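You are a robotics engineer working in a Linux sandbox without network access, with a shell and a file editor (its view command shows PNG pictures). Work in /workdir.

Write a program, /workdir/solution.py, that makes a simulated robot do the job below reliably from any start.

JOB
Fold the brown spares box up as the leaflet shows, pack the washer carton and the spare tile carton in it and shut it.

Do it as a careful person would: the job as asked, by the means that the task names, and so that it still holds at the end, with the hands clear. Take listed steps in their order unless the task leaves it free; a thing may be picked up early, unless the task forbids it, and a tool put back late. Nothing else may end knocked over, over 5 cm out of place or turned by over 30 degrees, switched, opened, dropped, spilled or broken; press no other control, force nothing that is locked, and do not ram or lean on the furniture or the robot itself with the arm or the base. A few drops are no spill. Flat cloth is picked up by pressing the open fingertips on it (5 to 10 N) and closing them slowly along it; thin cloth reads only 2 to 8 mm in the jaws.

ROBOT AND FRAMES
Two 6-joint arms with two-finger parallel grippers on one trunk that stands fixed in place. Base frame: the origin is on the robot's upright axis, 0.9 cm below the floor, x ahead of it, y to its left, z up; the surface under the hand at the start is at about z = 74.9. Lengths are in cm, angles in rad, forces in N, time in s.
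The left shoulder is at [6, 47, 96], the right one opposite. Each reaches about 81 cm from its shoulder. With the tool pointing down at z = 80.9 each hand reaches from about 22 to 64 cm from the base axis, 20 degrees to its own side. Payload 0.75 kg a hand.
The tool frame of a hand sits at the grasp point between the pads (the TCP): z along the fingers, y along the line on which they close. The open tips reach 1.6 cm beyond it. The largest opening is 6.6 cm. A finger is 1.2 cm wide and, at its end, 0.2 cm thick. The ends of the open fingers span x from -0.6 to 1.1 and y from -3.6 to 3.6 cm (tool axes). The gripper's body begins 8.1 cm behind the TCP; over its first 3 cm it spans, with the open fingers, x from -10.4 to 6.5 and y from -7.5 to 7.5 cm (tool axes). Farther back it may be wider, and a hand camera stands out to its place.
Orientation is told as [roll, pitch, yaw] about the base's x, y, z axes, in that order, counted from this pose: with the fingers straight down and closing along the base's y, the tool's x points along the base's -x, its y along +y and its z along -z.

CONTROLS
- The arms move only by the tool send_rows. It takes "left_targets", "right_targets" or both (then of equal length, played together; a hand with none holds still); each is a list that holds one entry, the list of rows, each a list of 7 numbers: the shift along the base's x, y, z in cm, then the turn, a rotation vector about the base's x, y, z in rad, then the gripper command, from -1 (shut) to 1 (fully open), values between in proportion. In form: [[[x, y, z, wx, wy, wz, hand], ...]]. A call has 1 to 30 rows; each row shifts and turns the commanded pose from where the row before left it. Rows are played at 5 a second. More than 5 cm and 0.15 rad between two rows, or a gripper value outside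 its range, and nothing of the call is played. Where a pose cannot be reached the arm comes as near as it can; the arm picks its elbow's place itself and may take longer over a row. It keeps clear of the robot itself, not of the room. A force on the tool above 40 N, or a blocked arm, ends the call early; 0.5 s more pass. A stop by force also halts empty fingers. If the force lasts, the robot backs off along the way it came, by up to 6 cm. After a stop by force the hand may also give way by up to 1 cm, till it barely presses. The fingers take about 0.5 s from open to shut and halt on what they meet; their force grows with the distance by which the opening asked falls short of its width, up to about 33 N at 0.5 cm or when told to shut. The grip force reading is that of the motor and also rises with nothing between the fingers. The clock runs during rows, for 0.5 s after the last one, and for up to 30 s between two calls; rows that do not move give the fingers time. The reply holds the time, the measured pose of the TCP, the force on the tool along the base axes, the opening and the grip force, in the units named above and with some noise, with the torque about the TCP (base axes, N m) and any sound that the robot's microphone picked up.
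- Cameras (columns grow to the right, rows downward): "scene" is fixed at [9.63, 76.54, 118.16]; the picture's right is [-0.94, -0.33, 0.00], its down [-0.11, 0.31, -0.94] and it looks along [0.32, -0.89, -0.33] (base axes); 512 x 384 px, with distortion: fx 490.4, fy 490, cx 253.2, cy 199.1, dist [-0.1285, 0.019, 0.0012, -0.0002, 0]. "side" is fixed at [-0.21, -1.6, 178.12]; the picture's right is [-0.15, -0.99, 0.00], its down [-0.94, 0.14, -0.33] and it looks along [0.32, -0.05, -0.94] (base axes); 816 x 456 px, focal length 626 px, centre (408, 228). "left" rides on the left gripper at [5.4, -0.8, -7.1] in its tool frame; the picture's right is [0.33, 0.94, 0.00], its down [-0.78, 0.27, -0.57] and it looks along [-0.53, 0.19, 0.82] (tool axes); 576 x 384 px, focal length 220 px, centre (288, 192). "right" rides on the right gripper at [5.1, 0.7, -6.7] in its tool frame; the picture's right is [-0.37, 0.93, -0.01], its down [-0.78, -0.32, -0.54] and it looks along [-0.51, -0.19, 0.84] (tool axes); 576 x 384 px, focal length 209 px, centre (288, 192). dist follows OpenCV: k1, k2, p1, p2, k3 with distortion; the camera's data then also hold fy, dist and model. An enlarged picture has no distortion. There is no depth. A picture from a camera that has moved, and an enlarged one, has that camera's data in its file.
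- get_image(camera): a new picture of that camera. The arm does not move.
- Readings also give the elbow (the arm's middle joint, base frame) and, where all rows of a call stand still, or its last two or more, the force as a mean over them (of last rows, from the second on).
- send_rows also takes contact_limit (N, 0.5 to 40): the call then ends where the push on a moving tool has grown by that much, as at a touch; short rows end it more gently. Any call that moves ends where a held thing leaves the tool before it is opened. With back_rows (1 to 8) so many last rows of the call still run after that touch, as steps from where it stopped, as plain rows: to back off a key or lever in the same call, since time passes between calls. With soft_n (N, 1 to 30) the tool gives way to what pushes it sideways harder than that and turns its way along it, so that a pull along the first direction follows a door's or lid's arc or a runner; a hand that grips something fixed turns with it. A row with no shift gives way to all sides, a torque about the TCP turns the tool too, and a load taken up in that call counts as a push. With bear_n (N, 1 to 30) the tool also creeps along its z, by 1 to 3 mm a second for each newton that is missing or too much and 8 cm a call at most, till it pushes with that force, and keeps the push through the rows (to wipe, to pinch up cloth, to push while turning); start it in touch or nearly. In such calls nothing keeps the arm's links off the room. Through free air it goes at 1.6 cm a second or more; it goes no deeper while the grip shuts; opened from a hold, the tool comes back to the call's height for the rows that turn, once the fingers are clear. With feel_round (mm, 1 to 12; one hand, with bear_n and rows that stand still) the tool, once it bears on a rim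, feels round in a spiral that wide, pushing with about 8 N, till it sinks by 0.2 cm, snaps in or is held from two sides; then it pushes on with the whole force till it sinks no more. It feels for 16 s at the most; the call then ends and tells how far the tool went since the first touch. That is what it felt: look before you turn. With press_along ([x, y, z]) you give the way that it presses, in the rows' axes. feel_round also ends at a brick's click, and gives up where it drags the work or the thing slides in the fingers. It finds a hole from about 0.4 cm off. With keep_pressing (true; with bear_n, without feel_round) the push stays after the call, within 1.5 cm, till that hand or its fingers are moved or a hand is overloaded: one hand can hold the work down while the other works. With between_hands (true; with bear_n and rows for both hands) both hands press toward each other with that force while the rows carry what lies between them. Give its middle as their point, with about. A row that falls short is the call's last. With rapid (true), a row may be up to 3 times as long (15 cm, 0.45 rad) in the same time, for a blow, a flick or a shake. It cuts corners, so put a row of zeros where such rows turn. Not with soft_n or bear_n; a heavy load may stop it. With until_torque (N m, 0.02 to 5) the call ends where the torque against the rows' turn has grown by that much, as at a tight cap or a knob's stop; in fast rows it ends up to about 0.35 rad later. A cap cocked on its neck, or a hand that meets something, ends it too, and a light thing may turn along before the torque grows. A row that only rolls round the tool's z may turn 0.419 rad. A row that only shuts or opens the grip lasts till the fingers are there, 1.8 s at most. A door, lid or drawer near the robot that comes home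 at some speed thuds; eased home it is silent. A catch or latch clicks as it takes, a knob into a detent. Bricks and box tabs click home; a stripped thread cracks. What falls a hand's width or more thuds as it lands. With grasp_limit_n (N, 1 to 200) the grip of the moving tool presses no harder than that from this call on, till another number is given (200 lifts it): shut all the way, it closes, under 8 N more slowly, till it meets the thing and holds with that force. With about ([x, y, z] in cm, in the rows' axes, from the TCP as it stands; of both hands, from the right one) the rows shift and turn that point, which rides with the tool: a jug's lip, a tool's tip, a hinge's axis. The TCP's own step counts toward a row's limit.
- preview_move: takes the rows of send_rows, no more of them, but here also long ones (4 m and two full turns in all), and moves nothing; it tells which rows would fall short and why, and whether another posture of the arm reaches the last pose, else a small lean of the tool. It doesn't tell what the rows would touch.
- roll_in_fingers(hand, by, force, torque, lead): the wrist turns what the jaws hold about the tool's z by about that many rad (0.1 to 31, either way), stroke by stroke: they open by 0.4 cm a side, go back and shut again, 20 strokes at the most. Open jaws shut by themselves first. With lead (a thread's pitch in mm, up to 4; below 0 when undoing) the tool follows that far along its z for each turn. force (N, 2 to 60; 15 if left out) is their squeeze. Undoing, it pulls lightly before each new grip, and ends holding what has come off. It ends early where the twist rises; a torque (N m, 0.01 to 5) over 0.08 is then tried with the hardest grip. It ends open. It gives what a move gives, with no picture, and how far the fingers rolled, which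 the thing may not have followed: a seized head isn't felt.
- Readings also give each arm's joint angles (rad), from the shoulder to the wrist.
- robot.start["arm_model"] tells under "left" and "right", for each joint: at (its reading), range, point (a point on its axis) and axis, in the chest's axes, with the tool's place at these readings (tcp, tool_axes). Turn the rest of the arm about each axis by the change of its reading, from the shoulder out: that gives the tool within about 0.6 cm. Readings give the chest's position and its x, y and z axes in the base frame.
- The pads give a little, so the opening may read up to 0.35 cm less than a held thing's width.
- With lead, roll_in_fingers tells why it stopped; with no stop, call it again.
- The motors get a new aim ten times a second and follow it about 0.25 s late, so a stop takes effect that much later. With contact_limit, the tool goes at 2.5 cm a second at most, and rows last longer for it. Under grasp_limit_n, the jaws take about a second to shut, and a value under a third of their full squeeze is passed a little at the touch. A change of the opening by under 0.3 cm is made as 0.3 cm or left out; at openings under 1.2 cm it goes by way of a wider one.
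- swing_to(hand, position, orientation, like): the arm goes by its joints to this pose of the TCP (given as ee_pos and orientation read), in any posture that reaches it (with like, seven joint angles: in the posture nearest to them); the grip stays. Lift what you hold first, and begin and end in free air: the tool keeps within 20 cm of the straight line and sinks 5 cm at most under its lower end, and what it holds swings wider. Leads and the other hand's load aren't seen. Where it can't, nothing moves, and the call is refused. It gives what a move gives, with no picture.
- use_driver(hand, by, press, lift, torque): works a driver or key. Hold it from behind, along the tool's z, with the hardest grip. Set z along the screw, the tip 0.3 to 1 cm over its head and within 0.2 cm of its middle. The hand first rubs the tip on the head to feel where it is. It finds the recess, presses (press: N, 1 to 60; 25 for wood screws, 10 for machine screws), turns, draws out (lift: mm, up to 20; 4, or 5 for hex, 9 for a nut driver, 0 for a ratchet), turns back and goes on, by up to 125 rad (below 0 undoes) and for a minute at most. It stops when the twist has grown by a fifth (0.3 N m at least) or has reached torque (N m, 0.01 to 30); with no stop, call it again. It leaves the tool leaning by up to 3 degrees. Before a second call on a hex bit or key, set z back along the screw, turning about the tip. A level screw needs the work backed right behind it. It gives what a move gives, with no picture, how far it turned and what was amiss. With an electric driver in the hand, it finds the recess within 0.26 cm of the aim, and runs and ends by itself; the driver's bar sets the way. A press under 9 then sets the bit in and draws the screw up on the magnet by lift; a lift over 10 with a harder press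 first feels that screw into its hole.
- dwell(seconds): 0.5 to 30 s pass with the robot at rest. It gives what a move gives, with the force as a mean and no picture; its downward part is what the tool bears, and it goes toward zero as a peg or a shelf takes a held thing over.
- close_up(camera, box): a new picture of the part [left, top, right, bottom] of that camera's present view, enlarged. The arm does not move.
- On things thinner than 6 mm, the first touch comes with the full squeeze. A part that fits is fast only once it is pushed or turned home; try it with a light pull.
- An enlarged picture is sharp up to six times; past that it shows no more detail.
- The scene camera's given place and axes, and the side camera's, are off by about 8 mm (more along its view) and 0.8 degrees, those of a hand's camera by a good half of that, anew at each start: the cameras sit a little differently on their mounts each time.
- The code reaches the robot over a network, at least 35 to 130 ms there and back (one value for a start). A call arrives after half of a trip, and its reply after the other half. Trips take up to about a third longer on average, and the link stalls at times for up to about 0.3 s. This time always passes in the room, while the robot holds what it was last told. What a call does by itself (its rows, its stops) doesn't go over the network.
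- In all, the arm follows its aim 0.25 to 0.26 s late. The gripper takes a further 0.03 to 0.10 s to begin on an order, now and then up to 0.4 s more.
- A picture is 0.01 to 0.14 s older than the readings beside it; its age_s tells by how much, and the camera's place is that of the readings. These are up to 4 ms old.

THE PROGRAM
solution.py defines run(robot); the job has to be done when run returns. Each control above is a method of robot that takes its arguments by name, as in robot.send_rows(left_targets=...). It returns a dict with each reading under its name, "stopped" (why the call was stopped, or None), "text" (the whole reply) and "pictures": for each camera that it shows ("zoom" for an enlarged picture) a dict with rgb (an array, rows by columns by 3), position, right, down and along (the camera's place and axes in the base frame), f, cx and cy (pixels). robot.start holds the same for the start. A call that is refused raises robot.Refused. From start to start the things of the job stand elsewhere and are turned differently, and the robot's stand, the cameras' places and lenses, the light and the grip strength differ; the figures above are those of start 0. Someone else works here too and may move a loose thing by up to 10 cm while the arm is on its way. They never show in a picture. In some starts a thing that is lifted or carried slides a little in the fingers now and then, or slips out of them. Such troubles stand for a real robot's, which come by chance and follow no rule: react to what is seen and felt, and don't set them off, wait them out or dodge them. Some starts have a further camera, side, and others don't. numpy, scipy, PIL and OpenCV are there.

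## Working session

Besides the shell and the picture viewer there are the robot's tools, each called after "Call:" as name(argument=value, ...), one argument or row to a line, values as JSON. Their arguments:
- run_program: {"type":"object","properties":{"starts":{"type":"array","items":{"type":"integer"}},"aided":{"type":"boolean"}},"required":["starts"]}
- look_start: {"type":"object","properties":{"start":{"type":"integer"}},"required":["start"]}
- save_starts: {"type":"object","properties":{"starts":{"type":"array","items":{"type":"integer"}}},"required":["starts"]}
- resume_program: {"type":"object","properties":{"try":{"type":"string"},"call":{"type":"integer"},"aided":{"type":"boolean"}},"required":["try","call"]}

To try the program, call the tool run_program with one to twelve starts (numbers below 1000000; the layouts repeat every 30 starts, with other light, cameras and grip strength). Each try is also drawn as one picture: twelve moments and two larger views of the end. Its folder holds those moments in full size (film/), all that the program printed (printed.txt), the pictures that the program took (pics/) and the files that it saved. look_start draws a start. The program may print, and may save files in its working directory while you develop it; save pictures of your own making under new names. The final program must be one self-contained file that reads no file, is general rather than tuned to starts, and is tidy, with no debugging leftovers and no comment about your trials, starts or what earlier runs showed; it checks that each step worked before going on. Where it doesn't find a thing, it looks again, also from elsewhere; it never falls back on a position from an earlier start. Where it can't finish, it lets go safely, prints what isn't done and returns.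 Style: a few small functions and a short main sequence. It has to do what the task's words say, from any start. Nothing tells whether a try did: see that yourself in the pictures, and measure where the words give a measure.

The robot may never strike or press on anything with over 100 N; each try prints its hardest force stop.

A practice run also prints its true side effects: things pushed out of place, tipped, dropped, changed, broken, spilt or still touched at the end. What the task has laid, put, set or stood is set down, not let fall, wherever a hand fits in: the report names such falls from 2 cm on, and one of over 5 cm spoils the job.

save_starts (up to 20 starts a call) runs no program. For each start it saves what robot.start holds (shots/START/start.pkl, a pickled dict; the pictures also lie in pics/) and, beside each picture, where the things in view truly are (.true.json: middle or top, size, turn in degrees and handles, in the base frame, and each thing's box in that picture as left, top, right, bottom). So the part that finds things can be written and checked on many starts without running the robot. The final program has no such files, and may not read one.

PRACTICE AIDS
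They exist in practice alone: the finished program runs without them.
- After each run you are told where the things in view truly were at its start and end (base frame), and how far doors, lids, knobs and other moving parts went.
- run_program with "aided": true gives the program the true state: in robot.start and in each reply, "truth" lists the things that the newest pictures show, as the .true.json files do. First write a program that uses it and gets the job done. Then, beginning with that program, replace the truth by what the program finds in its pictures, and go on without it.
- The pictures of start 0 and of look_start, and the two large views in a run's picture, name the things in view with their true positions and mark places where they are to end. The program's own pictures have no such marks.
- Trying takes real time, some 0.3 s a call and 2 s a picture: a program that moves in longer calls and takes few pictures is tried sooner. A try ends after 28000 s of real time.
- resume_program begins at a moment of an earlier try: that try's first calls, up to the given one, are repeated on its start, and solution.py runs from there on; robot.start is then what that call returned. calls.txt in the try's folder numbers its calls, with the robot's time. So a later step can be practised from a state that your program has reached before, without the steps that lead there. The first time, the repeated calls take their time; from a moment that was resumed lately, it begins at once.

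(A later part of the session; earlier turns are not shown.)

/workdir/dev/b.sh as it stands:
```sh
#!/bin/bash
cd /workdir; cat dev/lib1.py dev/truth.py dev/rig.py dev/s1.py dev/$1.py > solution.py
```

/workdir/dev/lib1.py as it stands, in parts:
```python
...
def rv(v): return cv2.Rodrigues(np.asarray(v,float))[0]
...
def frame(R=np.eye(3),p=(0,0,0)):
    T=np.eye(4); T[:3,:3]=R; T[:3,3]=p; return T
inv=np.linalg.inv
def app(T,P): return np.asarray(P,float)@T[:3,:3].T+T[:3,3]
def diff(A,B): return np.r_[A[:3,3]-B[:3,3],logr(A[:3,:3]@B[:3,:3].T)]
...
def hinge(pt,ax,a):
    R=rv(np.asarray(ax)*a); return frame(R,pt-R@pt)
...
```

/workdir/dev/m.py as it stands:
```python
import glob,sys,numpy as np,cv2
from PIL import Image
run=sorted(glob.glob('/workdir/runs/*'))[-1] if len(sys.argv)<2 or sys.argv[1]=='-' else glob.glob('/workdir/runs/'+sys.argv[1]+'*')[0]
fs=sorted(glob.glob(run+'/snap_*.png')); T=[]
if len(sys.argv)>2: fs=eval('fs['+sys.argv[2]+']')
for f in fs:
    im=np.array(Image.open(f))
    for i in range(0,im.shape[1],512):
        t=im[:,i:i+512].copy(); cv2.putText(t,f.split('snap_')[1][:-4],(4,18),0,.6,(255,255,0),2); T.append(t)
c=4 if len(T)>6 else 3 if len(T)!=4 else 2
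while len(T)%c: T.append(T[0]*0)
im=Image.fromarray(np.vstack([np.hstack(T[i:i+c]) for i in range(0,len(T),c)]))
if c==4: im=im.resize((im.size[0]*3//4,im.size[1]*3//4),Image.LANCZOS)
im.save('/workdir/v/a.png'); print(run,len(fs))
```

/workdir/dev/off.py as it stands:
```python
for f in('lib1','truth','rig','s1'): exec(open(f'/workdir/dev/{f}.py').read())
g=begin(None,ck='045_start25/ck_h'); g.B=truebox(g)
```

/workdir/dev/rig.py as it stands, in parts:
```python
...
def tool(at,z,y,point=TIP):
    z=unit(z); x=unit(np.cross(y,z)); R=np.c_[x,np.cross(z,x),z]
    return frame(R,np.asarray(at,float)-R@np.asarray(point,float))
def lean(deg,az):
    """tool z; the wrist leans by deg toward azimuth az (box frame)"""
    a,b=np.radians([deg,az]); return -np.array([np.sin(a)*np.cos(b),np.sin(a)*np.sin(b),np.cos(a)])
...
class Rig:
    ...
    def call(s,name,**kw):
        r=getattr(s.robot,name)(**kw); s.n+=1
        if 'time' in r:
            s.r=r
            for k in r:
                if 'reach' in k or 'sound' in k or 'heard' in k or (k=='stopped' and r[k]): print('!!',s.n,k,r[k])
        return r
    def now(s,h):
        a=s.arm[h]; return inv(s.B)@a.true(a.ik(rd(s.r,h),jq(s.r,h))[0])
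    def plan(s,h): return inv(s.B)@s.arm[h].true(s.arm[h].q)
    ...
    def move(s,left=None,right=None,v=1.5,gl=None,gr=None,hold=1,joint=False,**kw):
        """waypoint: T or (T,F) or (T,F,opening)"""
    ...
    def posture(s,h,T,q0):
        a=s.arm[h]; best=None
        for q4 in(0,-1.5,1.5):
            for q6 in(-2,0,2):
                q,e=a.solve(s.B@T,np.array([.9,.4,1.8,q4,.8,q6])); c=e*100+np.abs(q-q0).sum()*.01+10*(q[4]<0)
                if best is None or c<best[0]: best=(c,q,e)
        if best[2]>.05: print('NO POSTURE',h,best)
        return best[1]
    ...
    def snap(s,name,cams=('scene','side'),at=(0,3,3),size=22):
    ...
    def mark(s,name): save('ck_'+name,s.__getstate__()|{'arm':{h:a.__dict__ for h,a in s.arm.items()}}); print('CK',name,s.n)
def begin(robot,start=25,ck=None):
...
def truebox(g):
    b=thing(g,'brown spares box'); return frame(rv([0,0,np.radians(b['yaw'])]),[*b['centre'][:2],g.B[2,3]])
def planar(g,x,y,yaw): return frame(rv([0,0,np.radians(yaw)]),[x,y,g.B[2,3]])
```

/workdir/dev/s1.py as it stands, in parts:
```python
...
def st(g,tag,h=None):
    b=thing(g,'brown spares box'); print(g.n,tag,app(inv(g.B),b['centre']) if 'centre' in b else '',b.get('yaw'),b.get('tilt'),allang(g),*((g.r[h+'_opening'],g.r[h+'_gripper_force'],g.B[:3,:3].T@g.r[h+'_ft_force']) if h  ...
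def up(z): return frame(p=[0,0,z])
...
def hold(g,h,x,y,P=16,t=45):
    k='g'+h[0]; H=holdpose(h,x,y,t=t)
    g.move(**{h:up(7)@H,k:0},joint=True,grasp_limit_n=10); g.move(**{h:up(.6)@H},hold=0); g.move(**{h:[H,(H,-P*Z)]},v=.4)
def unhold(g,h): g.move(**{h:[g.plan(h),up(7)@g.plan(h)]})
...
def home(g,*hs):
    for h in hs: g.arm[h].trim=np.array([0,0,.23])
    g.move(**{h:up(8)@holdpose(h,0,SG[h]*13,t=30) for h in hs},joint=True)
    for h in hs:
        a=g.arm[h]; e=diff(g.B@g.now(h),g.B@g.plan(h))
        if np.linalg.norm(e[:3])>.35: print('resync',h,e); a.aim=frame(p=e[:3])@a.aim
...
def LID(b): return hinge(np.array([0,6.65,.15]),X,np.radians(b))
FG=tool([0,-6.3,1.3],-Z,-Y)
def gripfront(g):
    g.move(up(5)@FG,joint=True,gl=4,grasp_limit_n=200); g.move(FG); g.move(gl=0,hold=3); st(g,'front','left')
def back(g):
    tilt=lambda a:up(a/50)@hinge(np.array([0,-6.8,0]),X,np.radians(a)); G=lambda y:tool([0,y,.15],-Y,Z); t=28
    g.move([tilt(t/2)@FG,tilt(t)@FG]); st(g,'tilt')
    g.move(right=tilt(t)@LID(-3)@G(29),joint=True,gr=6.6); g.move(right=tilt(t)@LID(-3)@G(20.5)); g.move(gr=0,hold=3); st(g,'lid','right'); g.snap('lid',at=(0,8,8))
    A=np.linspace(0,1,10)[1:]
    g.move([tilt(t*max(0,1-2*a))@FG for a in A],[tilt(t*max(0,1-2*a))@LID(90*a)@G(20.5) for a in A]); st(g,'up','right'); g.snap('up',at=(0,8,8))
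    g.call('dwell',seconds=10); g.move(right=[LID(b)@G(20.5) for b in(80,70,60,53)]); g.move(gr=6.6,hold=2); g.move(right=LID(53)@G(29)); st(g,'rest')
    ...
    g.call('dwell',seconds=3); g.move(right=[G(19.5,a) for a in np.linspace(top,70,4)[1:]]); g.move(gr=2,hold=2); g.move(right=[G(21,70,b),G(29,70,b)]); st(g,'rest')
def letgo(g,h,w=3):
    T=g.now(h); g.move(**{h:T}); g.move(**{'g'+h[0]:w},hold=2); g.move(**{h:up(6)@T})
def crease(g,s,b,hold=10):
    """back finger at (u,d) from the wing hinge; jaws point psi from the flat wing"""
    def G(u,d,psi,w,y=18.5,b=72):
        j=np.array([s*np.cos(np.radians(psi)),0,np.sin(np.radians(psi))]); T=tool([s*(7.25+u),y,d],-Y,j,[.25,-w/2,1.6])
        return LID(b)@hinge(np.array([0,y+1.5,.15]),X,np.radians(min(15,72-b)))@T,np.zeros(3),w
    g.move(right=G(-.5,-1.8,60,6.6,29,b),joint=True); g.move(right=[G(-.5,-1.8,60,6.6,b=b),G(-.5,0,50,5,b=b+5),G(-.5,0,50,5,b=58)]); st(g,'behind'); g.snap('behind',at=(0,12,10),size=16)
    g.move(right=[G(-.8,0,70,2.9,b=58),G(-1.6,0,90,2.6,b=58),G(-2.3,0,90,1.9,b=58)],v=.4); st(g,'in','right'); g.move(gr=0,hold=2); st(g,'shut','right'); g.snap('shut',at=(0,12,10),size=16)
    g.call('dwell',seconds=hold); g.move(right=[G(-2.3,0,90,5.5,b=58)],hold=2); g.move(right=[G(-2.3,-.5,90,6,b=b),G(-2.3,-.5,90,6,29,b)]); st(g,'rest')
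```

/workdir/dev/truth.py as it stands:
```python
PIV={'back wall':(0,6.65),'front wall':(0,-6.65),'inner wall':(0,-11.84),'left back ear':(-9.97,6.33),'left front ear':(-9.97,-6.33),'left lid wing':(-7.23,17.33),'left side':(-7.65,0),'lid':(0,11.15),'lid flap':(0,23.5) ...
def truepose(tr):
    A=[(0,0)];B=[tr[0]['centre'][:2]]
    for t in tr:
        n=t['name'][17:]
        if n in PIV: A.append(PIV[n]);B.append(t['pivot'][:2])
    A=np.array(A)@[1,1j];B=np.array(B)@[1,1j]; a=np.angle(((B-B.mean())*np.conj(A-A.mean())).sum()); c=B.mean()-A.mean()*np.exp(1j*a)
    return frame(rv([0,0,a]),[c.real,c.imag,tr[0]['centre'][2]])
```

Call:
resume_program(
  try="047_start25",
  call=238,
  aided=true,
)

```text
start 25: the program crashed; ended at 746 s after 36 calls; force stops 0; side effects: spares box front is still touched; spares box inner is still touched; picture: runs/048_start25/film.png
truly, at the start (base frame, cm): brown spares box middle [33.1, -1.1, 73.2], turned -98.0 degrees; washer carton middle [30.9, 19.5, 74.0], turned 36.0 degrees; brown spares box inside top [33.2, -1.1, 73.3], turned -98.0 degrees; spare tile carton middle [42.1, 13.7, 74.0], turned 139.0 degrees; brown spares box right side middle [31.6, -10.9, 73.2], turned to -0.0 degrees (shut 90.0, open 0.0); brown spares box back wall middle [41.9, -2.4, 73.2], turned to -0.0 degrees (shut 90.0, open 0.0); brown spares box right back ear middle [40.4, -12.1, 73.2], turned to 0.0 degrees (shut 90.0, open 0.0); brown spares box front wall middle [24.2, 0.3, 73.2], turned to -0.0 degrees (shut 90.0, open 0.0); brown spares box right front ear middle [22.5, -9.5, 73.2], turned to -0.0 degrees (shut 90.0, open 0.0); brown spares box wall top middle [21.7, 0.6, 73.2], turned to -0.0 degrees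 (shut 90.0, open 0.0); brown spares box left side middle [34.5, 8.8, 73.2], turned to -0.0 degrees (shut 90.0, open 0.0); brown spares box left back ear middle [43.3, 7.4, 73.2], turned to 0.0 degrees (shut 90.0, open 0.0); brown spares box lid middle [50.2, -3.6, 73.2], turned to -0.0 degrees (shut 90.0, open 0.0); brown spares box right lid wing middle [49.2, -12.4, 73.2], turned to 0.0 degrees (shut 90.0, open 0.0); brown spares box inner wall middle [19.2, 1.0, 73.2], turned to 0.0 degrees (shut 90.0, open 0.0); leaflet middle [62.8, 29.7, 86.3], turned -92.0 degrees
truly, at the end (base frame, cm): brown spares box middle [35.6, 1.7, 73.2], turned 179.0 degrees; washer carton middle [29.8, 30.1, 74.0], turned -1.0 degrees; brown spares box inside top [35.5, 1.6, 73.3], turned 179.0 degrees; spare tile carton middle [40.8, 30.2, 74.0], turned -180.0 degrees; brown spares box inner wall middle [35.7, 7.8, 75.5], turned to 99.0 degrees (shut 90.0, open 0.0); brown spares box front wall middle [35.7, 8.4, 75.4], turned to 89.6 degrees (shut 90.0, open 0.0); brown spares box wall top middle [35.7, 8.1, 77.7], turned to 81.5 degrees (shut 90.0, open 0.0); brown spares box right front ear middle [30.9, 8.2, 75.4], turned to 89.6 degrees (shut 90.0, open 0.0); brown spares box lid flap middle [35.1, -21.0, 81.9], turned to -11.5 degrees (shut 90.0, open 0.0); brown spares box left side middle [43.2, 1.6, 75.4], turned to 88.9 degrees (shut 90.0, open 0.0); brown spares box right side middle [27.9, 1.9, 75.5], turned to 90.2 degrees (shut 90.0, open 0.0); plunger tube middle [45.9, -33.5, 77.4], turned -60.0 degrees; brown spares box left lid wing middle [44.1, -14.8, 77.8], turned to 0.5 degrees (shut 90.0, open 0.0); valve housing middle [38.0, -33.2, 76.2], turned -68.0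 degrees; brown spares box left back ear middle [40.6, -4.9, 75.5], turned to 85.7 degrees (shut 90.0, open 0.0); brown spares box right back ear middle [30.3, -4.6, 75.4], turned to 87.7 degrees (shut 90.0, open 0.0)
truly, parts that move: brown spares box right side turns from 90 (shut) to 0 (open) degrees: -0 at the start, -0 to 90.2 on the way, 90.2 at the end; brown spares box back wall turns from 90 (shut) to 0 (open) degrees: -0 at the start, -0.9 to 84.8 on the way, 19.2 at the end; brown spares box right back ear turns from 90 (shut) to 0 (open) degrees: 0 at the start, 0 to 89.2 on the way, 87.7 at the end; brown spares box front wall turns from 90 (shut) to 0 (open) degrees: -0 at the start, -0 to 90.5 on the way, 89.6 at the end; brown spares box right front ear turns from 90 (shut) to 0 (open) degrees: -0 at the start, -0 to 89.6 on the way, 89.6 at the end; brown spares box wall top turns from 90 (shut) to 0 (open) degrees: -0 at the start, -0 to 83.9 on the way, 81.5 at the end; brown spares box left side turns from 90 (shut) to 0 (open) degrees: -0 at the start, -0 to 88.9 on the way, 88.9 at the end; brown spares box left back ear turns from 90 (shut) to 0 (open) degrees: 0 at the start, 0 to 89.1 on the way, 85.7 at the end
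431: RuntimeWarning: invalid value encountered in det
  r = _umath_linalg.det(a, signature=signature)
Traceback (most recent call last):
  File "solution.py", line 308, in run
    for s in(1,-1): wing(g,s,ang(g,'back wall')+1); crease(g,s,ang(g,'back wall')+1,10+10*(s<0))
                                                    ~~~~~~^^^^^^^^^^^^^^^^^^^^^^^^^^^^^^^^^^^^^^
  File "solution.py", line 303, in crease
    g.move(right=G(-.5,-1.8,60,6.6,29,b),joint=True); g.move(right=[G(-.5,-1.8,60,6.6,b=b),G(-.5,0,50,5,b=b+5),G(-.5,0,50,5,b=58)]); st(g,'behind'); g.snap('behind',at=(0,12,10),size=16)
    ~~~~~~^^^^^^^^^^^^^^^^^^^^^^^^^^^^^^^^^^^^^^^^^^
  File "solution.py", line 128, in move
    E={h:s.posture(h,W[h][k+1][0],Q[h][-1][0]) for h in W}; n=int(max(np.abs(E[h]-Q[h][-1][0])@[2,2,1.5,1,1,1] for h in W)/.12)+2
         ~~~~~~~~~^^^^^^^^^^^^^^^^^^^^^^^^^^^^
  File "solution.py", line 143, in posture
    q,e=a.solve(s.B@T,np.array([.9,.4,1.8,q4,.8,q6])); c=e*100+np.abs(q-q0).sum()*.01+10*(q[4]<0)
        ~~~~~~~^^^^^^^^^^^^^^^^^^^^^^^^^^^^^^^^^^^^^^
  File "solution.py", line 70, in solve
    q,e=s.ik(frame(p=-s.x[:3])@T,q+s.x[3:9]); return q-s.x[3:9],e
        ~~~~^^^^^^^^^^^^^^^^^^^^^^^^^^^^^^^^
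  File "solution.py", line 36, in ik
    T1,J,_,_=s.chain(q); e=diff(T,T1)*W
                           ~~~~^^^^^^
  File "solution.py", line 14, in diff
    def diff(A,B): return np.r_[A[:3,3]-B[:3,3],logr(A[:3,:3]@B[:3,:3].T)]
                                                ~~~~^^^^^^^^^^^^^^^^^^^^^
  File "solution.py", line 8, in logr
    def logr(R): return Rot.from_matrix(R).as_rotvec()
                        ~~~~~~~~~~~~~~~^^^
  File "scipy/spatial/transform/_rotation.pyx", line 1159, in scipy.spatial.transform._rotation.Rotation.from_matrix
numpy.linalg.LinAlgError: SVD did not converge
```

```bash
cd /workdir && python3 dev/m.py
```

```text
/workdir/runs/048_start25 4
```

View /workdir/v/a.png

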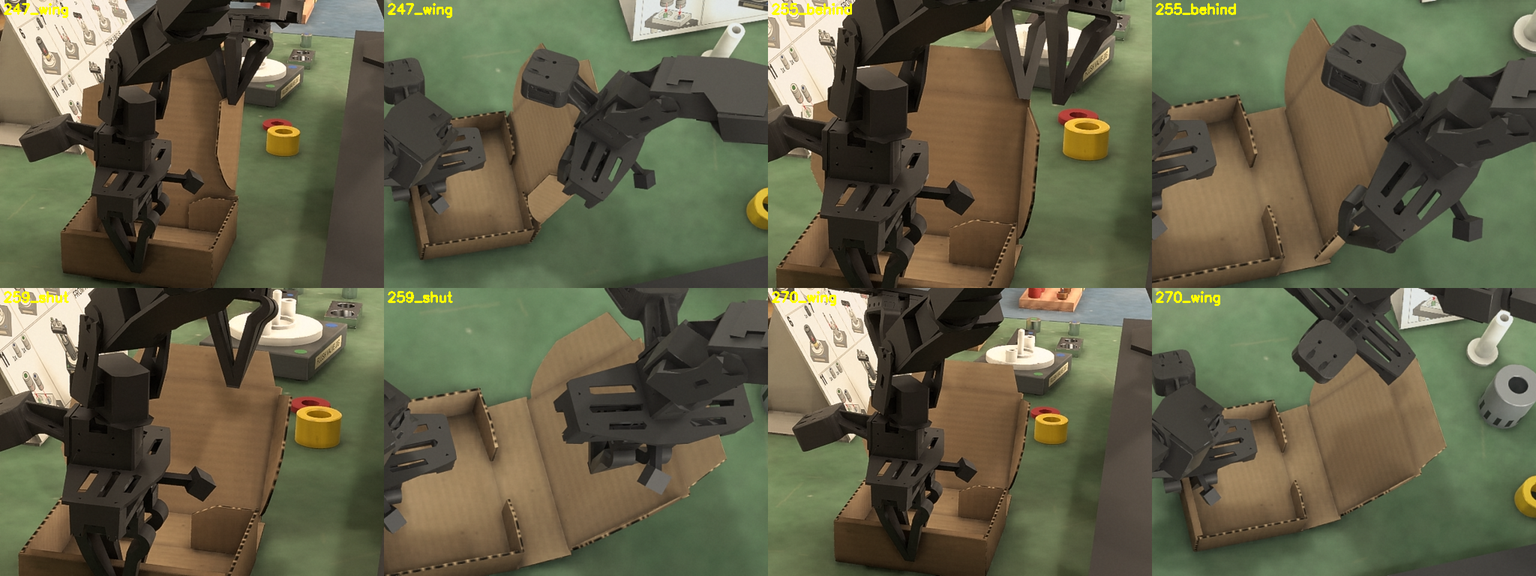

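```bash
cd /workdir && head -20 runs/048_start25/printed.txt | cut -c1-200
```

```text
244 wing [ 0.   -0.1   0.45] 179.0 2 BW=77 FW=90 IW=99 LBE=88 LS=89 L=2 LF=-1 RBE=89 RLW=1 RS=90 WT=81 0.37 15.6 [1.43 2.15 0.5 ]
245 rolled [-0.28 -0.51  0.25] 177.0 1 BW=84 FW=90 IW=99 LBE=89 LS=89 L=-11 LF=-28 RBE=89 RLW=119 RS=90 WT=81 0.33 20.8 [5.8  5.81 0.5 ]
251 rest [-0.29 -0.31  0.35] 179.0 1 BW=40 FW=90 IW=99 LBE=86 LS=89 LF=-13 RBE=88 RLW=68 RS=90 WT=82
253 behind [-0.67 -0.82  0.15] 179.0 0 BW=4 FW=90 IW=99 LBE=86 LS=89 L=76 LF=-14 RBE=88 RLW=68 RS=90 WT=82
256 in [ 0.01 -0.3   0.15] 178.0 0 BW=14 FW=90 IW=99 LBE=86 LS=89 L=34 LF=-13 RBE=88 RLW=68 RS=90 WT=82 1.94 0.1 [3.61 2.73 0.5 ]
257 shut [ 0.01 -0.3   0.15] 178.0 0 BW=14 FW=90 IW=99 LBE=86 LS=89 L=34 LF=-13 RBE=88 RLW=68 RS=90 WT=82 0.0 25.5 [1.76 1.16 1.  ]
262 rest [-0.09 -0.3   0.15] 179.0 0 BW=14 FW=90 IW=99 LBE=86 LS=89 L=34 LF=-13 RBE=88 RLW=68 RS=90 WT=82
267 wing [-0.09 -0.3   0.15] 179.0 0 BW=19 FW=90 IW=99 LBE=86 LS=89 L=34 LF=-12 RBE=88 RLW=68 RS=90 WT=82 0.0 17.1 [ 3.57  3.93 -0.2 ]
268 rolled [-0.09 -0.3   0.15] 179.0 0 BW=19 FW=90 IW=99 LBE=86 LS=89 L=34 LF=-12 RBE=88 RLW=68 RS=90 WT=82 0.0 16.6 [-5.35 -4.49 -0.1 ]
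274 rest [-0.09 -0.2   0.15] 179.0 0 FW=90 IW=99 LBE=86 LS=89 L=25 LF=-12 RBE=88 RS=90 WT=82
numpy/linalg/_linalg.py:2431: RuntimeWarning: invalid value encountered in det
  r = _umath_linalg.det(a, signature=signature)
Traceback (most recent call last):
  File "solution.py", line 308, in run
    for s in(1,-1): wing(g,s,ang(g,'back wall')+1); crease(g,s,ang(g,'back wall')+1,10+10*(s<0))
                                                    ~~~~~~^^^^^^^^^^^^^^^^^^^^^^^^^^^^^^^^^^^^^^
```

```bash
cd /workdir && cat > dev/t10.py <<'E'
exec(open('dev/off.py').read())
a=g.arm['right']
for x,y in((35.5,1),(35.5,4)):
  g.B=planar(g,x,y,180)
  for t in(20,28):
    for s in(1,-1):
     for j in(1,-1):
      G=lambda y,b=0:hinge(np.array([0,-6.8,0]),X,np.radians(t))@hinge(np.array([s*7.25,0,.15]),-s*Y,np.radians(b))@tool([s*9.9,y,.15],-Y,j*Z)
      print(x,y,t,s,j,*[g.posture('right',G(*k),a.q) for k in((25,0),(19.5,0),(19.5,60))])
    print('mid',*[g.posture('right',hinge(np.array([0,-6.8,0]),X,np.radians(t))@tool([0,y,.15],-Y,Z),a.q) for y in(29,20.5)],g.posture('right',LID(90)@tool([0,20.5,.15],-Y,Z),a.q),g.posture('right',LID(90)@tool([0,24.5,.15],-Y,Z),a.q))
E
python3 dev/t10.py
```

```text
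35.5 1 20 1 1 [ 0.24  0.4   2.62  1.74  1.21 -1.43] [ 0.46  0.5   2.55  1.98  1.19 -1.46] [ 0.47  0.42  2.51  1.94  1.15 -0.3 ]
35.5 1 20 1 -1 [0.24 0.4  2.64 1.75 1.21 1.69] [0.47 0.5  2.56 1.99 1.2  1.67] [0.48 0.41 2.52 1.94 1.14 2.85]
35.5 1 20 -1 1 [ 0.12  0.66  1.88  1.44  1.23 -0.91] [ 0.25  0.73  1.82  1.55  1.16 -0.92] [ 0.28  0.64  1.89  1.56  1.14 -1.94]
35.5 1 20 -1 -1 [0.12 0.65 1.9  1.45 1.23 2.22] [0.25 0.72 1.84 1.56 1.16 2.21] [0.27 0.65 1.9  1.57 1.15 1.18]
mid [ 0.04  0.45  2.29  1.44  1.25 -1.13] [ 0.29  0.57  2.23  1.7   1.16 -1.19] [ 0.95  0.63  1.22 -0.02  1.31  0.96] [ 0.95  0.59  1.15 -0.02  1.42  0.96]
35.5 1 28 1 1 [ 0.37  0.09  2.6   1.65  0.99 -1.04] [ 0.56  0.25  2.53  1.9   0.93 -1.16] [0.57 0.2  2.47 1.83 0.9  0.01]
35.5 1 28 1 -1 [0.38 0.08 2.62 1.67 0.98 2.09] [0.58 0.24 2.55 1.92 0.93 1.97] [ 0.58  0.18  2.48 -1.32 -0.86  0.03]
35.5 1 28 -1 1 [ 0.2   0.5   1.86  1.31  1.12 -0.67] [ 0.31  0.59  1.81  1.41  1.03 -0.69] [ 0.35  0.51  1.85  1.41  1.01 -1.69]
35.5 1 28 -1 -1 [0.2  0.49 1.88 1.32 1.11 2.46] [0.31 0.58 1.83 1.42 1.03 2.44] [0.35 0.52 1.87 1.42 1.01 1.43]
mid [ 0.14  0.22  2.28  1.34  1.12 -0.82] [ 0.38  0.38  2.21  1.58  0.98 -0.92] [ 0.95  0.63  1.22 -0.02  1.31  0.96] [ 0.95  0.59  1.15 -0.02  1.42  0.96]
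35.5 4 20 1 1 [ 0.37  0.41  2.59  1.87  1.19 -1.41] [ 0.57  0.51  2.5   2.07  1.16 -1.43] [ 0.57  0.44  2.46  2.03  1.11 -0.28]
35.5 4 20 1 -1 [0.38 0.41 2.61 1.88 1.19 1.72] [0.59 0.51 2.51 2.09 1.17 1.7 ] [0.58 0.42 2.47 2.03 1.1  2.87]
35.5 4 20 -1 1 [ 0.19  0.67  1.85  1.49  1.19 -0.89] [ 0.32  0.75  1.78  1.59  1.12 -0.89] [ 0.35  0.66  1.85  1.61  1.1  -1.92]
35.5 4 20 -1 -1 [0.2  0.66 1.88 1.5  1.19 2.24] [0.32 0.74 1.81 1.61 1.12 2.23] [0.35 0.67 1.86 1.62 1.1  1.2 ]
mid [ 0.14  0.45  2.28  1.53  1.21 -1.12] [ 0.38  0.58  2.19  1.78  1.12 -1.17] [ 0.98  0.73  1.05 -0.02  1.39  0.99] [ 0.98  0.7   0.96 -0.02  1.5   0.99]
35.5 4 28 1 1 [ 0.5   0.12  2.56  1.76  0.93 -1.03] [ 0.66  0.27  2.47  1.97  0.88 -1.14] [0.67 0.23 2.41 1.9  0.85 0.03]
35.5 4 28 1 -1 [0.51 0.11 2.58 1.77 0.93 2.1 ] [0.68 0.27 2.48 1.99 0.88 1.99] [ 0.68  0.22  2.41 -1.25 -0.81  0.05]
35.5 4 28 -1 1 [ 0.27  0.52  1.83  1.35  1.07 -0.64] [ 0.38  0.61  1.76  1.43  0.99 -0.65] [ 0.42  0.54  1.8   1.44  0.97 -1.66]
35.5 4 28 -1 -1 [0.27 0.51 1.85 1.36 1.06 2.49] [0.38 0.6  1.79 1.45 0.98 2.47] [0.41 0.54 1.82 1.45 0.96 1.46]
mid [ 0.24  0.23  2.26  1.41  1.06 -0.8 ] [ 0.46  0.4   2.17  1.64  0.93 -0.89] [ 0.98  0.73  1.05 -0.02  1.39  0.99] [ 0.98  0.7   0.96 -0.02  1.5   0.99]
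```

```bash
cd /workdir && python3 - <<'E'
s=open('dev/s1.py').read()
i=s.index('def back('); j=s.index('def letgo('); k=s.index('def crease(')
s=s[:i]+s[j:k]+'''def TILT(a): return up(a/50)@hinge(np.array([0,-6.8,0]),X,np.radians(a))
def back(g):
    t=26; g.move([TILT(t/2)@FG,TILT(t)@FG]); st(g,'tilt')
    for s in(1,-1):
        G=lambda y,a=0:TILT(t)@hinge(np.array([s*7.25,0,.15]),-s*Y,np.radians(a))@tool([s*9.9,y,.15],-Y,Z)
        g.move(right=G(29),joint=True,gr=6); g.move(right=G(19.3)); g.move(gr=0,hold=2); st(g,'wing','right')
        g.move(right=[G(19.3,a) for a in(20,40,60,60,60,30)]); g.move(gr=2,hold=2); g.move(right=G(29,30)); st(g,'rest')
    G=lambda y:tool([0,y,.15],-Y,Z)
    g.move(right=TILT(t)@G(29),joint=True,gr=6); g.move(right=TILT(t)@G(20.5)); g.move(gr=0,hold=2); st(g,'lid','right'); g.snap('lid',at=(0,8,8))
    A=np.linspace(0,1,10)[1:]
    g.move([(TILT(t*max(0,1-2*a)-3*a)@FG,-8*Z*(a>.55)) for a in A],[TILT(t*max(0,1-2*a))@LID(88*a)@G(20.5) for a in A]); st(g,'up','right'); g.mark('i')
def flap(g):
    G=lambda y,b,a=0:LID(b)@hinge(np.array([0,23.5,.15]),X,np.radians(a))@tool([0,y,.15],-Y,Z)
    g.move([(FG,-8*Z)],[G(20.5,b) for b in(75,60,45)]); g.move(gr=1.3,hold=2); g.move(right=G(24.7,45)); g.move(gr=0,hold=2); st(g,'flap','right')
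    g.move(right=[(G(24.7,b,a),2*Y) for b,a in((40,20),(30,40),(20,60),(10,80),(0,100))],v=.7); st(g,'down','right'); g.snap('down',at=(0,12,4))
    rad=lambda a:np.array([0,np.cos(np.radians(a)),np.sin(np.radians(a))])
    T=lambda a,w,F=2.2:(tool([0,23.5,.15]+2.7*rad(a)+.15*rad(a-90),-Z,-Y,[.25,-w/2,1.6]),rad(a+90)*F*np.radians(a),w)
    g.move(right=[T(105,1.3),T(115,3)],v=.4); g.move(right=[T(a,3) for a in(130,145,160,172)]+[T(172,3,3.5)],v=.4); st(g,'over','right'); g.snap('over',at=(0,12,4))
    g.mark('j')
def wingfold(g,s,y=17.5,th=20,top=172,hold=10):
    h='right'; jaw=X; W=3.65
    rad=lambda a:np.array([s*np.cos(np.radians(a)),0,np.sin(np.radians(a))])
    P=lambda a,r: np.array([s*7.25,y,.15])+r*rad(a)+.15*rad(a-90)
    T=lambda p,F=np.zeros(3),t=0,w=5,o=0: (tool(p,rv(s*Y*np.radians(o))@lean(t,90),jaw,[.25,(w/2+.05)*s,1.6]),F,w)
    e=P(th,W); zl=.15; o=6
    g.move(right=T([e[0]+s*.9,y,6],o=o)[0],gr=5,joint=True); g.move(right=T([e[0]+s*.9,y,zl],o=o))
    g.move(right=[T([e[0],y,zl],-4*rad(th),o=o)]+[T(P(a,W)-[0,0,1.2],-rad(a)*np.interp(a,[30,70],[4,0])+rad(a+90)*1.55*np.radians(a),o=o) for a in range(25,90,10)],v=.5); st(g,'up',h)
    g.move(right=[T(P(a,2.7),rad(a+90)*2.2*np.radians(a)) for a in np.linspace(100,top,7)]+[T(P(top,2.7),rad(top+90)*10)],v=.5); st(g,'over',h); g.snap('over',at=(0,12,4))
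    g.call('dwell',seconds=hold); g.move(right=[T(P(a,2.9)) for a in(150,120,100)]+[T(P(90,6.5))],v=.7); st(g,'rest',h)
'''
open('dev/s1.py','w').write(s)
E
cat > dev/e16.py <<'E'
def run(robot):
    g=begin(robot,ck='045_start25/ck_h'); g.B=truebox(g); home(g,'left')
    letgo(g,'right'); g.move(right=tool([5,30,22],lean(20,90),-Y),joint=True); st(g,'free'); g.B=truebox(g)
    gripfront(g); g.B=planar(g,35.5,4,180); g.move(up(.2)@FG); back(g); flap(g)
    letgo(g,'left'); hold(g,'left',0,12,P=22,t=35); st(g,'hold')
    g.move(right=frame(p=[0,3,2])@g.plan('right')); g.move(right=up(5)@g.plan('right')); st(g,'flap'); g.B=truebox(g); g.mark('k')
    wingfold(g,1); wingfold(g,-1,hold=20); g.mark('l'); g.move(right=tool([5,30,22],lean(20,90),X),joint=True); unhold(g,'left'); home(g,'left'); st(g,'end'); g.mark('m'); g.snap('end',at=(0,12,4))
E
dev/b.sh e16
```

```text
(no output)
```

Call:
resume_program(
  try="045_start25",
  call=213,
  aided=true,
)

```text
start 25: the program ran to its end; ended at 800 s after 76 calls; force stops 3, the hardest at 46 N; side effects: none; picture: runs/049_start25/film.png
truly, at the start (base frame, cm): brown spares box middle [33.1, -1.1, 73.2], turned -98.0 degrees; washer carton middle [30.9, 19.5, 74.0], turned 36.0 degrees; brown spares box inside top [33.2, -1.1, 73.3], turned -98.0 degrees; spare tile carton middle [42.1, 13.7, 74.0], turned 139.0 degrees; brown spares box right side middle [31.6, -10.9, 73.2], turned to -0.0 degrees (shut 90.0, open 0.0); brown spares box back wall middle [41.9, -2.4, 73.2], turned to -0.0 degrees (shut 90.0, open 0.0); brown spares box right back ear middle [40.4, -12.1, 73.2], turned to 0.0 degrees (shut 90.0, open 0.0); brown spares box front wall middle [24.2, 0.3, 73.2], turned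 to -0.0 degrees (shut 90.0, open 0.0); brown spares box right front ear middle [22.5, -9.5, 73.2], turned to -0.0 degrees (shut 90.0, open 0.0); brown spares box wall top middle [21.7, 0.6, 73.2], turned to -0.0 degrees (shut 90.0, open 0.0); brown spares box left side middle [34.5, 8.8, 73.2], turned to -0.0 degrees (shut 90.0, open 0.0); brown spares box left back ear middle [43.3, 7.4, 73.2], turned to 0.0 degrees (shut 90.0, open 0.0); brown spares box lid middle [50.2, -3.6, 73.2], turned to -0.0 degrees (shut 90.0, open 0.0); brown spares box right lid wing middle [49.2, -12.4, 73.2], turned to 0.0 degrees (shut 90.0, open 0.0); brown spares box inner wall middle [19.2, 1.0, 73.2], turned to 0.0 degrees (shut 90.0, open 0.0); leaflet middle [62.8, 29.7, 86.3], turned -92.0 degrees
truly, at the end (base frame, cm): brown spares box middle [37.2, 5.6, 73.2], turned -179.0 degrees; washer carton middle [29.8, 30.1, 74.0], turned -1.0 degrees; brown spares box inside top [37.2, 5.4, 73.3], turned -179.0 degrees; spare tile carton middle [40.8, 30.2, 74.0], turned -180.0 degrees; brown spares box wall top middle [37.1, 11.9, 77.7], turned to 81.5 degrees (shut 90.0, open 0.0); brown spares box front wall middle [37.1, 12.2, 75.4], turned to 89.4 degrees (shut 90.0, open 0.0); brown spares box inner wall middle [37.2, 11.5, 75.5], turned to 97.5 degrees (shut 90.0, open 0.0); brown spares box left side middle [44.9, 5.7, 75.4], turned to 88.8 degrees (shut 90.0, open 0.0); brown spares box right side middle [29.6, 5.4, 75.4], turned to 90.2 degrees (shut 90.0, open 0.0); brown spares box left back ear middle [42.5, -0.9, 75.5], turned to 85.6 degrees (shut 90.0, open 0.0); brown spares box right back ear middle [32.2, -0.9, 75.4], turned to 87.6 degrees (shut 90.0, open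 0.0); brown spares box lid flap middle [37.6, -17.4, 77.3], turned to 93.1 degrees (shut 90.0, open 0.0); valve housing middle [38.0, -33.2, 76.2], turned -68.0 degrees; yellow float middle [25.5, -32.8, 74.5], turned -76.0 degrees; brown spares box back wall middle [37.4, -3.3, 73.5], turned to 8.2 degrees (shut 90.0, open 0.0); brown spares box right lid wing middle [29.0, -11.9, 75.8], turned to 40.2 degrees (shut 90.0, open 0.0)
truly, parts that move: brown spares box right side turns from 90 (shut) to 0 (open) degrees: -0 at the start, -0 to 90.2 on the way, 90.2 at the end; brown spares box back wall turns from 90 (shut) to 0 (open) degrees: -0 at the start, -3.1 to 81.2 on the way, 8.2 at the end; brown spares box right back ear turns from 90 (shut) to 0 (open) degrees: 0 at the start, 0 to 89 on the way, 87.6 at the end; brown spares box front wall turns from 90 (shut) to 0 (open) degrees: -0 at the start, -0 to 90.5 on the way, 89.4 at the end; brown spares box right front ear turns from 90 (shut) to 0 (open) degrees: -0 at the start, -0 to -0 on the way, -0 at the end; brown spares box wall top turns from 90 (shut) to 0 (open) degrees: -0 at the start, -0 to 82.1 on the way, 81.5 at the end; brown spares box left side turns from 90 (shut) to 0 (open) degrees: -0 at the start, -0 to 88.9 on the way, 88.8 at the end; brown spares box left back ear turns from 90 (shut) to 0 (open) degrees: 0 at the start, 0 to 88.8 on the way, 85.6 at the end
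0 FW=90 IW=99 LBE=86 LS=89 LF=95 RBE=88 RLW=24 RS=90 WT=82 0.22 18.0 [1.9 0.1 1.8]
255 over [ 0.2  -0.2   0.15] 179.0 0 BW=1 FW=90 IW=99 LBE=86 LS=89 L=-1 LF=154 RBE=88 RLW=24 RS=90 WT=82 2.97 0.2 [-1.1  2.3  4.9]
CK j 257
NEAR 264 0.2 (1, 8, (np.int64(9), np.int64(0)))
264 hold [ 0.2  -0.2   0.65] 179.0 5 BW=5 FW=89 IW=98 LBE=86 LS=89 LF=156 RBE=88 RLW=24 RS=90 WT=82
NEAR 265 0.2 (0, 4, (np.int64(9), np.int64(0)))
NEAR 266 0.4 (1, 5, (np.int64(9), np.int64(0)))
266 flap [ 0.2  -0.2   0.65] 179.0 5 BW=5 IW=98 LBE=86 LS=89 LF=93 RBE=88 RLW=24 RS=90 WT=82
CK k 266
NEAR 267 -1.5 (11, 22, (np.int64(9), np.int64(9)))
269 up [0.   0.   0.65] 179.0 5 BW=5 FW=89 IW=98 LBE=86 LS=89 L=1 LF=93 RBE=88 RLW=81 RS=90 WT=82 4.99 0.9 [ 4.37  1.98 -1.4 ]
NEAR 270 -2.3 (10, 16, (np.int64(9), np.int64(9)))
270 over [0.   0.   0.65] 179.0 5 BW=5 FW=89 IW=98 LBE=86 LS=89 LF=93 RBE=88 RLW=40 RS=90 WT=82 4.95 0.2 [8.59 0.45 5.4 ]
NEAR 274 -2.5 (2, 15, (np.int64(9), np.int64(9)))
274 rest [ 0.   -0.1   0.65] 179.0 5 BW=5 FW=89 IW=98 LBE=86 LS=89 LF=93 RBE=88 RLW=40 RS=90 WT=82 4.95 0.1 [-0.6   0.09 -2.8 ]
NEAR 275 -1.5 (8, 25, (np.int64(9), np.int64(7)))
!! 276 stopped stopped in row 4 (right hand): the force on the tool passed its limit at 46 N (the readings are from after the stop) (hand on the other arm); the commanded pose is now the measured one
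NEAR 277 -0.2 (0, 31, (np.int64(9), np.int64(35)))
!! 277 stopped stopped in row 17 (right hand): the force on the tool passed its limit at 44 N (the readings are from after the stop) (hand on the other arm); the commanded pose is now the measured one
277 up [-1.88 -1.43  1.05] -180.0 8 BW=8 FW=89 IW=98 LBE=86 LS=89 LF=93 RBE=88 RLW=40 RS=90 WT=82 5.04 0.0 [-2.78 -1.05  4.8 ]
NEAR 278 -2.8 (21, 28, (np.int64(9), np.int64(9)))
!! 278 stopped stopped in row 28 (right hand): the force on the tool passed its limit at 43 N (the readings are from after the stop) (hand on the other arm); the commanded pose is now the measured one
278 over [-1.88 -1.43  1.05] -180.0 8 BW=8 FW=89 IW=98 LBE=86 LS=89 LF=93 RBE=88 RLW=40 RS=90 WT=82 5.04 0.0 [0.77 1.81 1.  ]
NEAR 282 -3.0 (6, 19, (np.int64(9), np.int64(9)))
282 rest [-1.88 -1.43  1.05] -180.0 8 BW=8 FW=89 IW=98 LBE=86 LS=89 LF=93 RBE=88 RLW=40 RS=90 WT=82 5.04 0.1 [ 0.4  -0.09 -2.8 ]
CK l 282
NEAR 283 0.4 (0, 35, (np.int64(9), np.int64(9)))
resync left [ 4.36 -0.79  4.74 -0.12  0.05  0.17]
287 end [-1.88 -1.43  0.15] -179.0 0 BW=8 FW=89 IW=98 LBE=86 LS=89 LF=93 RBE=88 RLW=40 RS=90 WT=82
CK m 287
```

```bash
cd /workdir && python3 dev/m.py
```

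```text
/workdir/runs/049_start25 6
```

View /workdir/v/a.png

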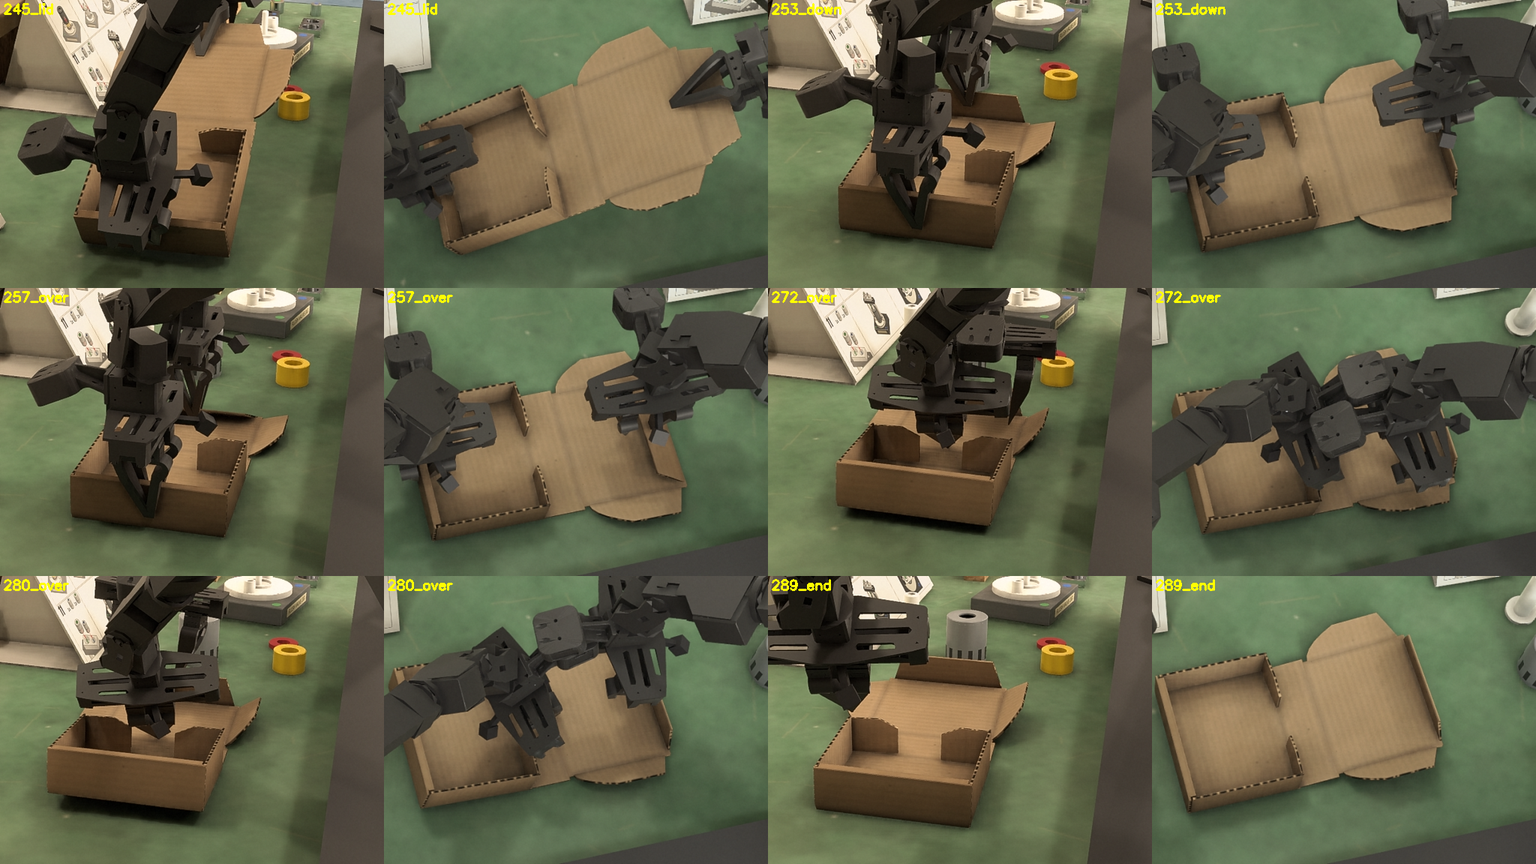

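```bash
cd /workdir && head -14 runs/049_start25/printed.txt | cut -c1-200
```

```text
resync left [ 0.33 -0.4   1.17 -0.    0.01 -0.01]
220 free [-0.7  -0.9   0.15] 179.0 0 FW=89 IW=98 LBE=85 LS=89 RBE=88 RS=90 WT=81
224 front [0.   0.   0.15] 179.0 0 FW=90 IW=99 LBE=85 LS=89 RBE=88 RLW=1 RS=90 WT=81 0.84 33.3 [ 0.81 -0.59  0.9 ]
226 tilt [ 0.1  -0.7   3.55] 179.0 26 BW=-1 FW=90 IW=99 LBE=85 LS=89 RBE=88 RLW=1 RS=90 WT=81
230 wing [-0.2  -1.2   3.75] 180.0 28 BW=7 FW=90 IW=98 LBE=85 LS=89 L=-2 RBE=88 RS=90 WT=82 0.29 16.5 [1.8 3.1 0.7]
233 rest [ 0.   -1.    3.85] 178.0 28 BW=-1 FW=90 IW=100 LBE=85 LS=89 LF=-1 RBE=88 RLW=24 RS=90 WT=81
236 wing [ 0.2  -1.1   3.85] 177.0 28 BW=7 FW=90 IW=99 LBE=85 LLW=4 LS=89 L=2 LF=-1 RBE=88 RLW=24 RS=90 WT=81 0.13 16.4 [-0.6  2.9  0.7]
!! 237 stopped stopped in row 11 (right hand): the held thing left the tool; the commanded pose is now the measured one
240 rest [ 0.3  -1.1   3.65] 177.0 27 BW=-3 FW=90 IW=99 LBE=85 LS=89 L=-2 LF=-1 RBE=88 RS=90 WT=81
243 lid [ 0.2  -1.1   3.75] 177.0 28 BW=2 FW=90 IW=99 LBE=85 LS=89 L=-2 LF=-1 RBE=88 RLW=24 RS=90 WT=81 0.29 16.2 [2.1 2.  0.3]
246 up [0.1  0.1  0.25] 179.0 1 BW=81 FW=90 IW=99 LBE=89 LS=89 L=6 LF=-1 RBE=89 RLW=24 RS=90 WT=82 0.22 15.5 [ 3.4  6.8 -2.5]
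CK i 246
250 flap [ 0.2  -0.1   0.25] 179.0 1 BW=45 FW=90 IW=99 LBE=86 LS=89 L=2 LF=-2 RBE=88 RLW=24 RS=90 WT=82 0.22 17.7 [-3.9 -2.8  0.3]
251 down [ 0.1  -0.1   0.15] 180.0 0 FW=90 IW=99 LBE=86 LS=89 LF=95 RBE=88 RLW=24 RS=90 WT=82 0.22 18.0 [1.9 0.1 1.8]
```

```bash
cd /workdir && python3 - <<'E'
s=open('dev/s1.py').read()
s=s.replace("""        G=lambda y,a=0:TILT(t)@hinge(np.array([s*7.25""","""        H=g.now('left')@inv(FG); print(diff(H,TILT(t)),app(H,[0,20,0]))
        G=lambda y,a=0:H@hinge(np.array([s*7.25""").replace("tool([s*9.9,y,.15],-Y,Z)","tool([s*9.7,y,.15],-Y,Z)").replace("(20,40,60,60,60,30)","(20,40,60,80,80,80,40)").replace("G(29,30)","G(29,40)")
s=s.replace("h='right'; jaw=X; W=3.65","h='right'; jaw=-X; W=3.65").replace("jaw,[.25,(w/2+.05)*s,1.6]),F,w)\n    e=P(th,W)","jaw,[.25,-(w/2+.05)*s,1.6]),F,w)\n    e=P(th,W)").replace("T=lambda p,F=np.zeros(3),t=0,w=5,o=0","T=lambda p,F=np.zeros(3),t=5,w=5,o=0")
s=s.replace("st(g,'over',h); g.snap('over',at=(0,12,4))\n    g.call","st(g,'over',h); print(app(g.now(h),[.25,-2.5*s,1.6])); g.snap('over',at=(0,12,4))\n    g.call").replace("st(g,'over','right'); g.snap('over',at=(0,12,4))","st(g,'over','right'); print(app(g.now('right'),[.25,-1.5,1.6]))").replace("; g.snap('down',at=(0,12,4))","").replace("; g.snap('lid',at=(0,8,8))","")
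open('dev/s1.py','w').write(s)
E
sed -i 's/hold(g,.left.,0,12,P=22,t=35)/hold(g,"left",0,9.3,P=22,t=30)/' dev/e16.py; dev/b.sh e16
```

```text
(no output)
```

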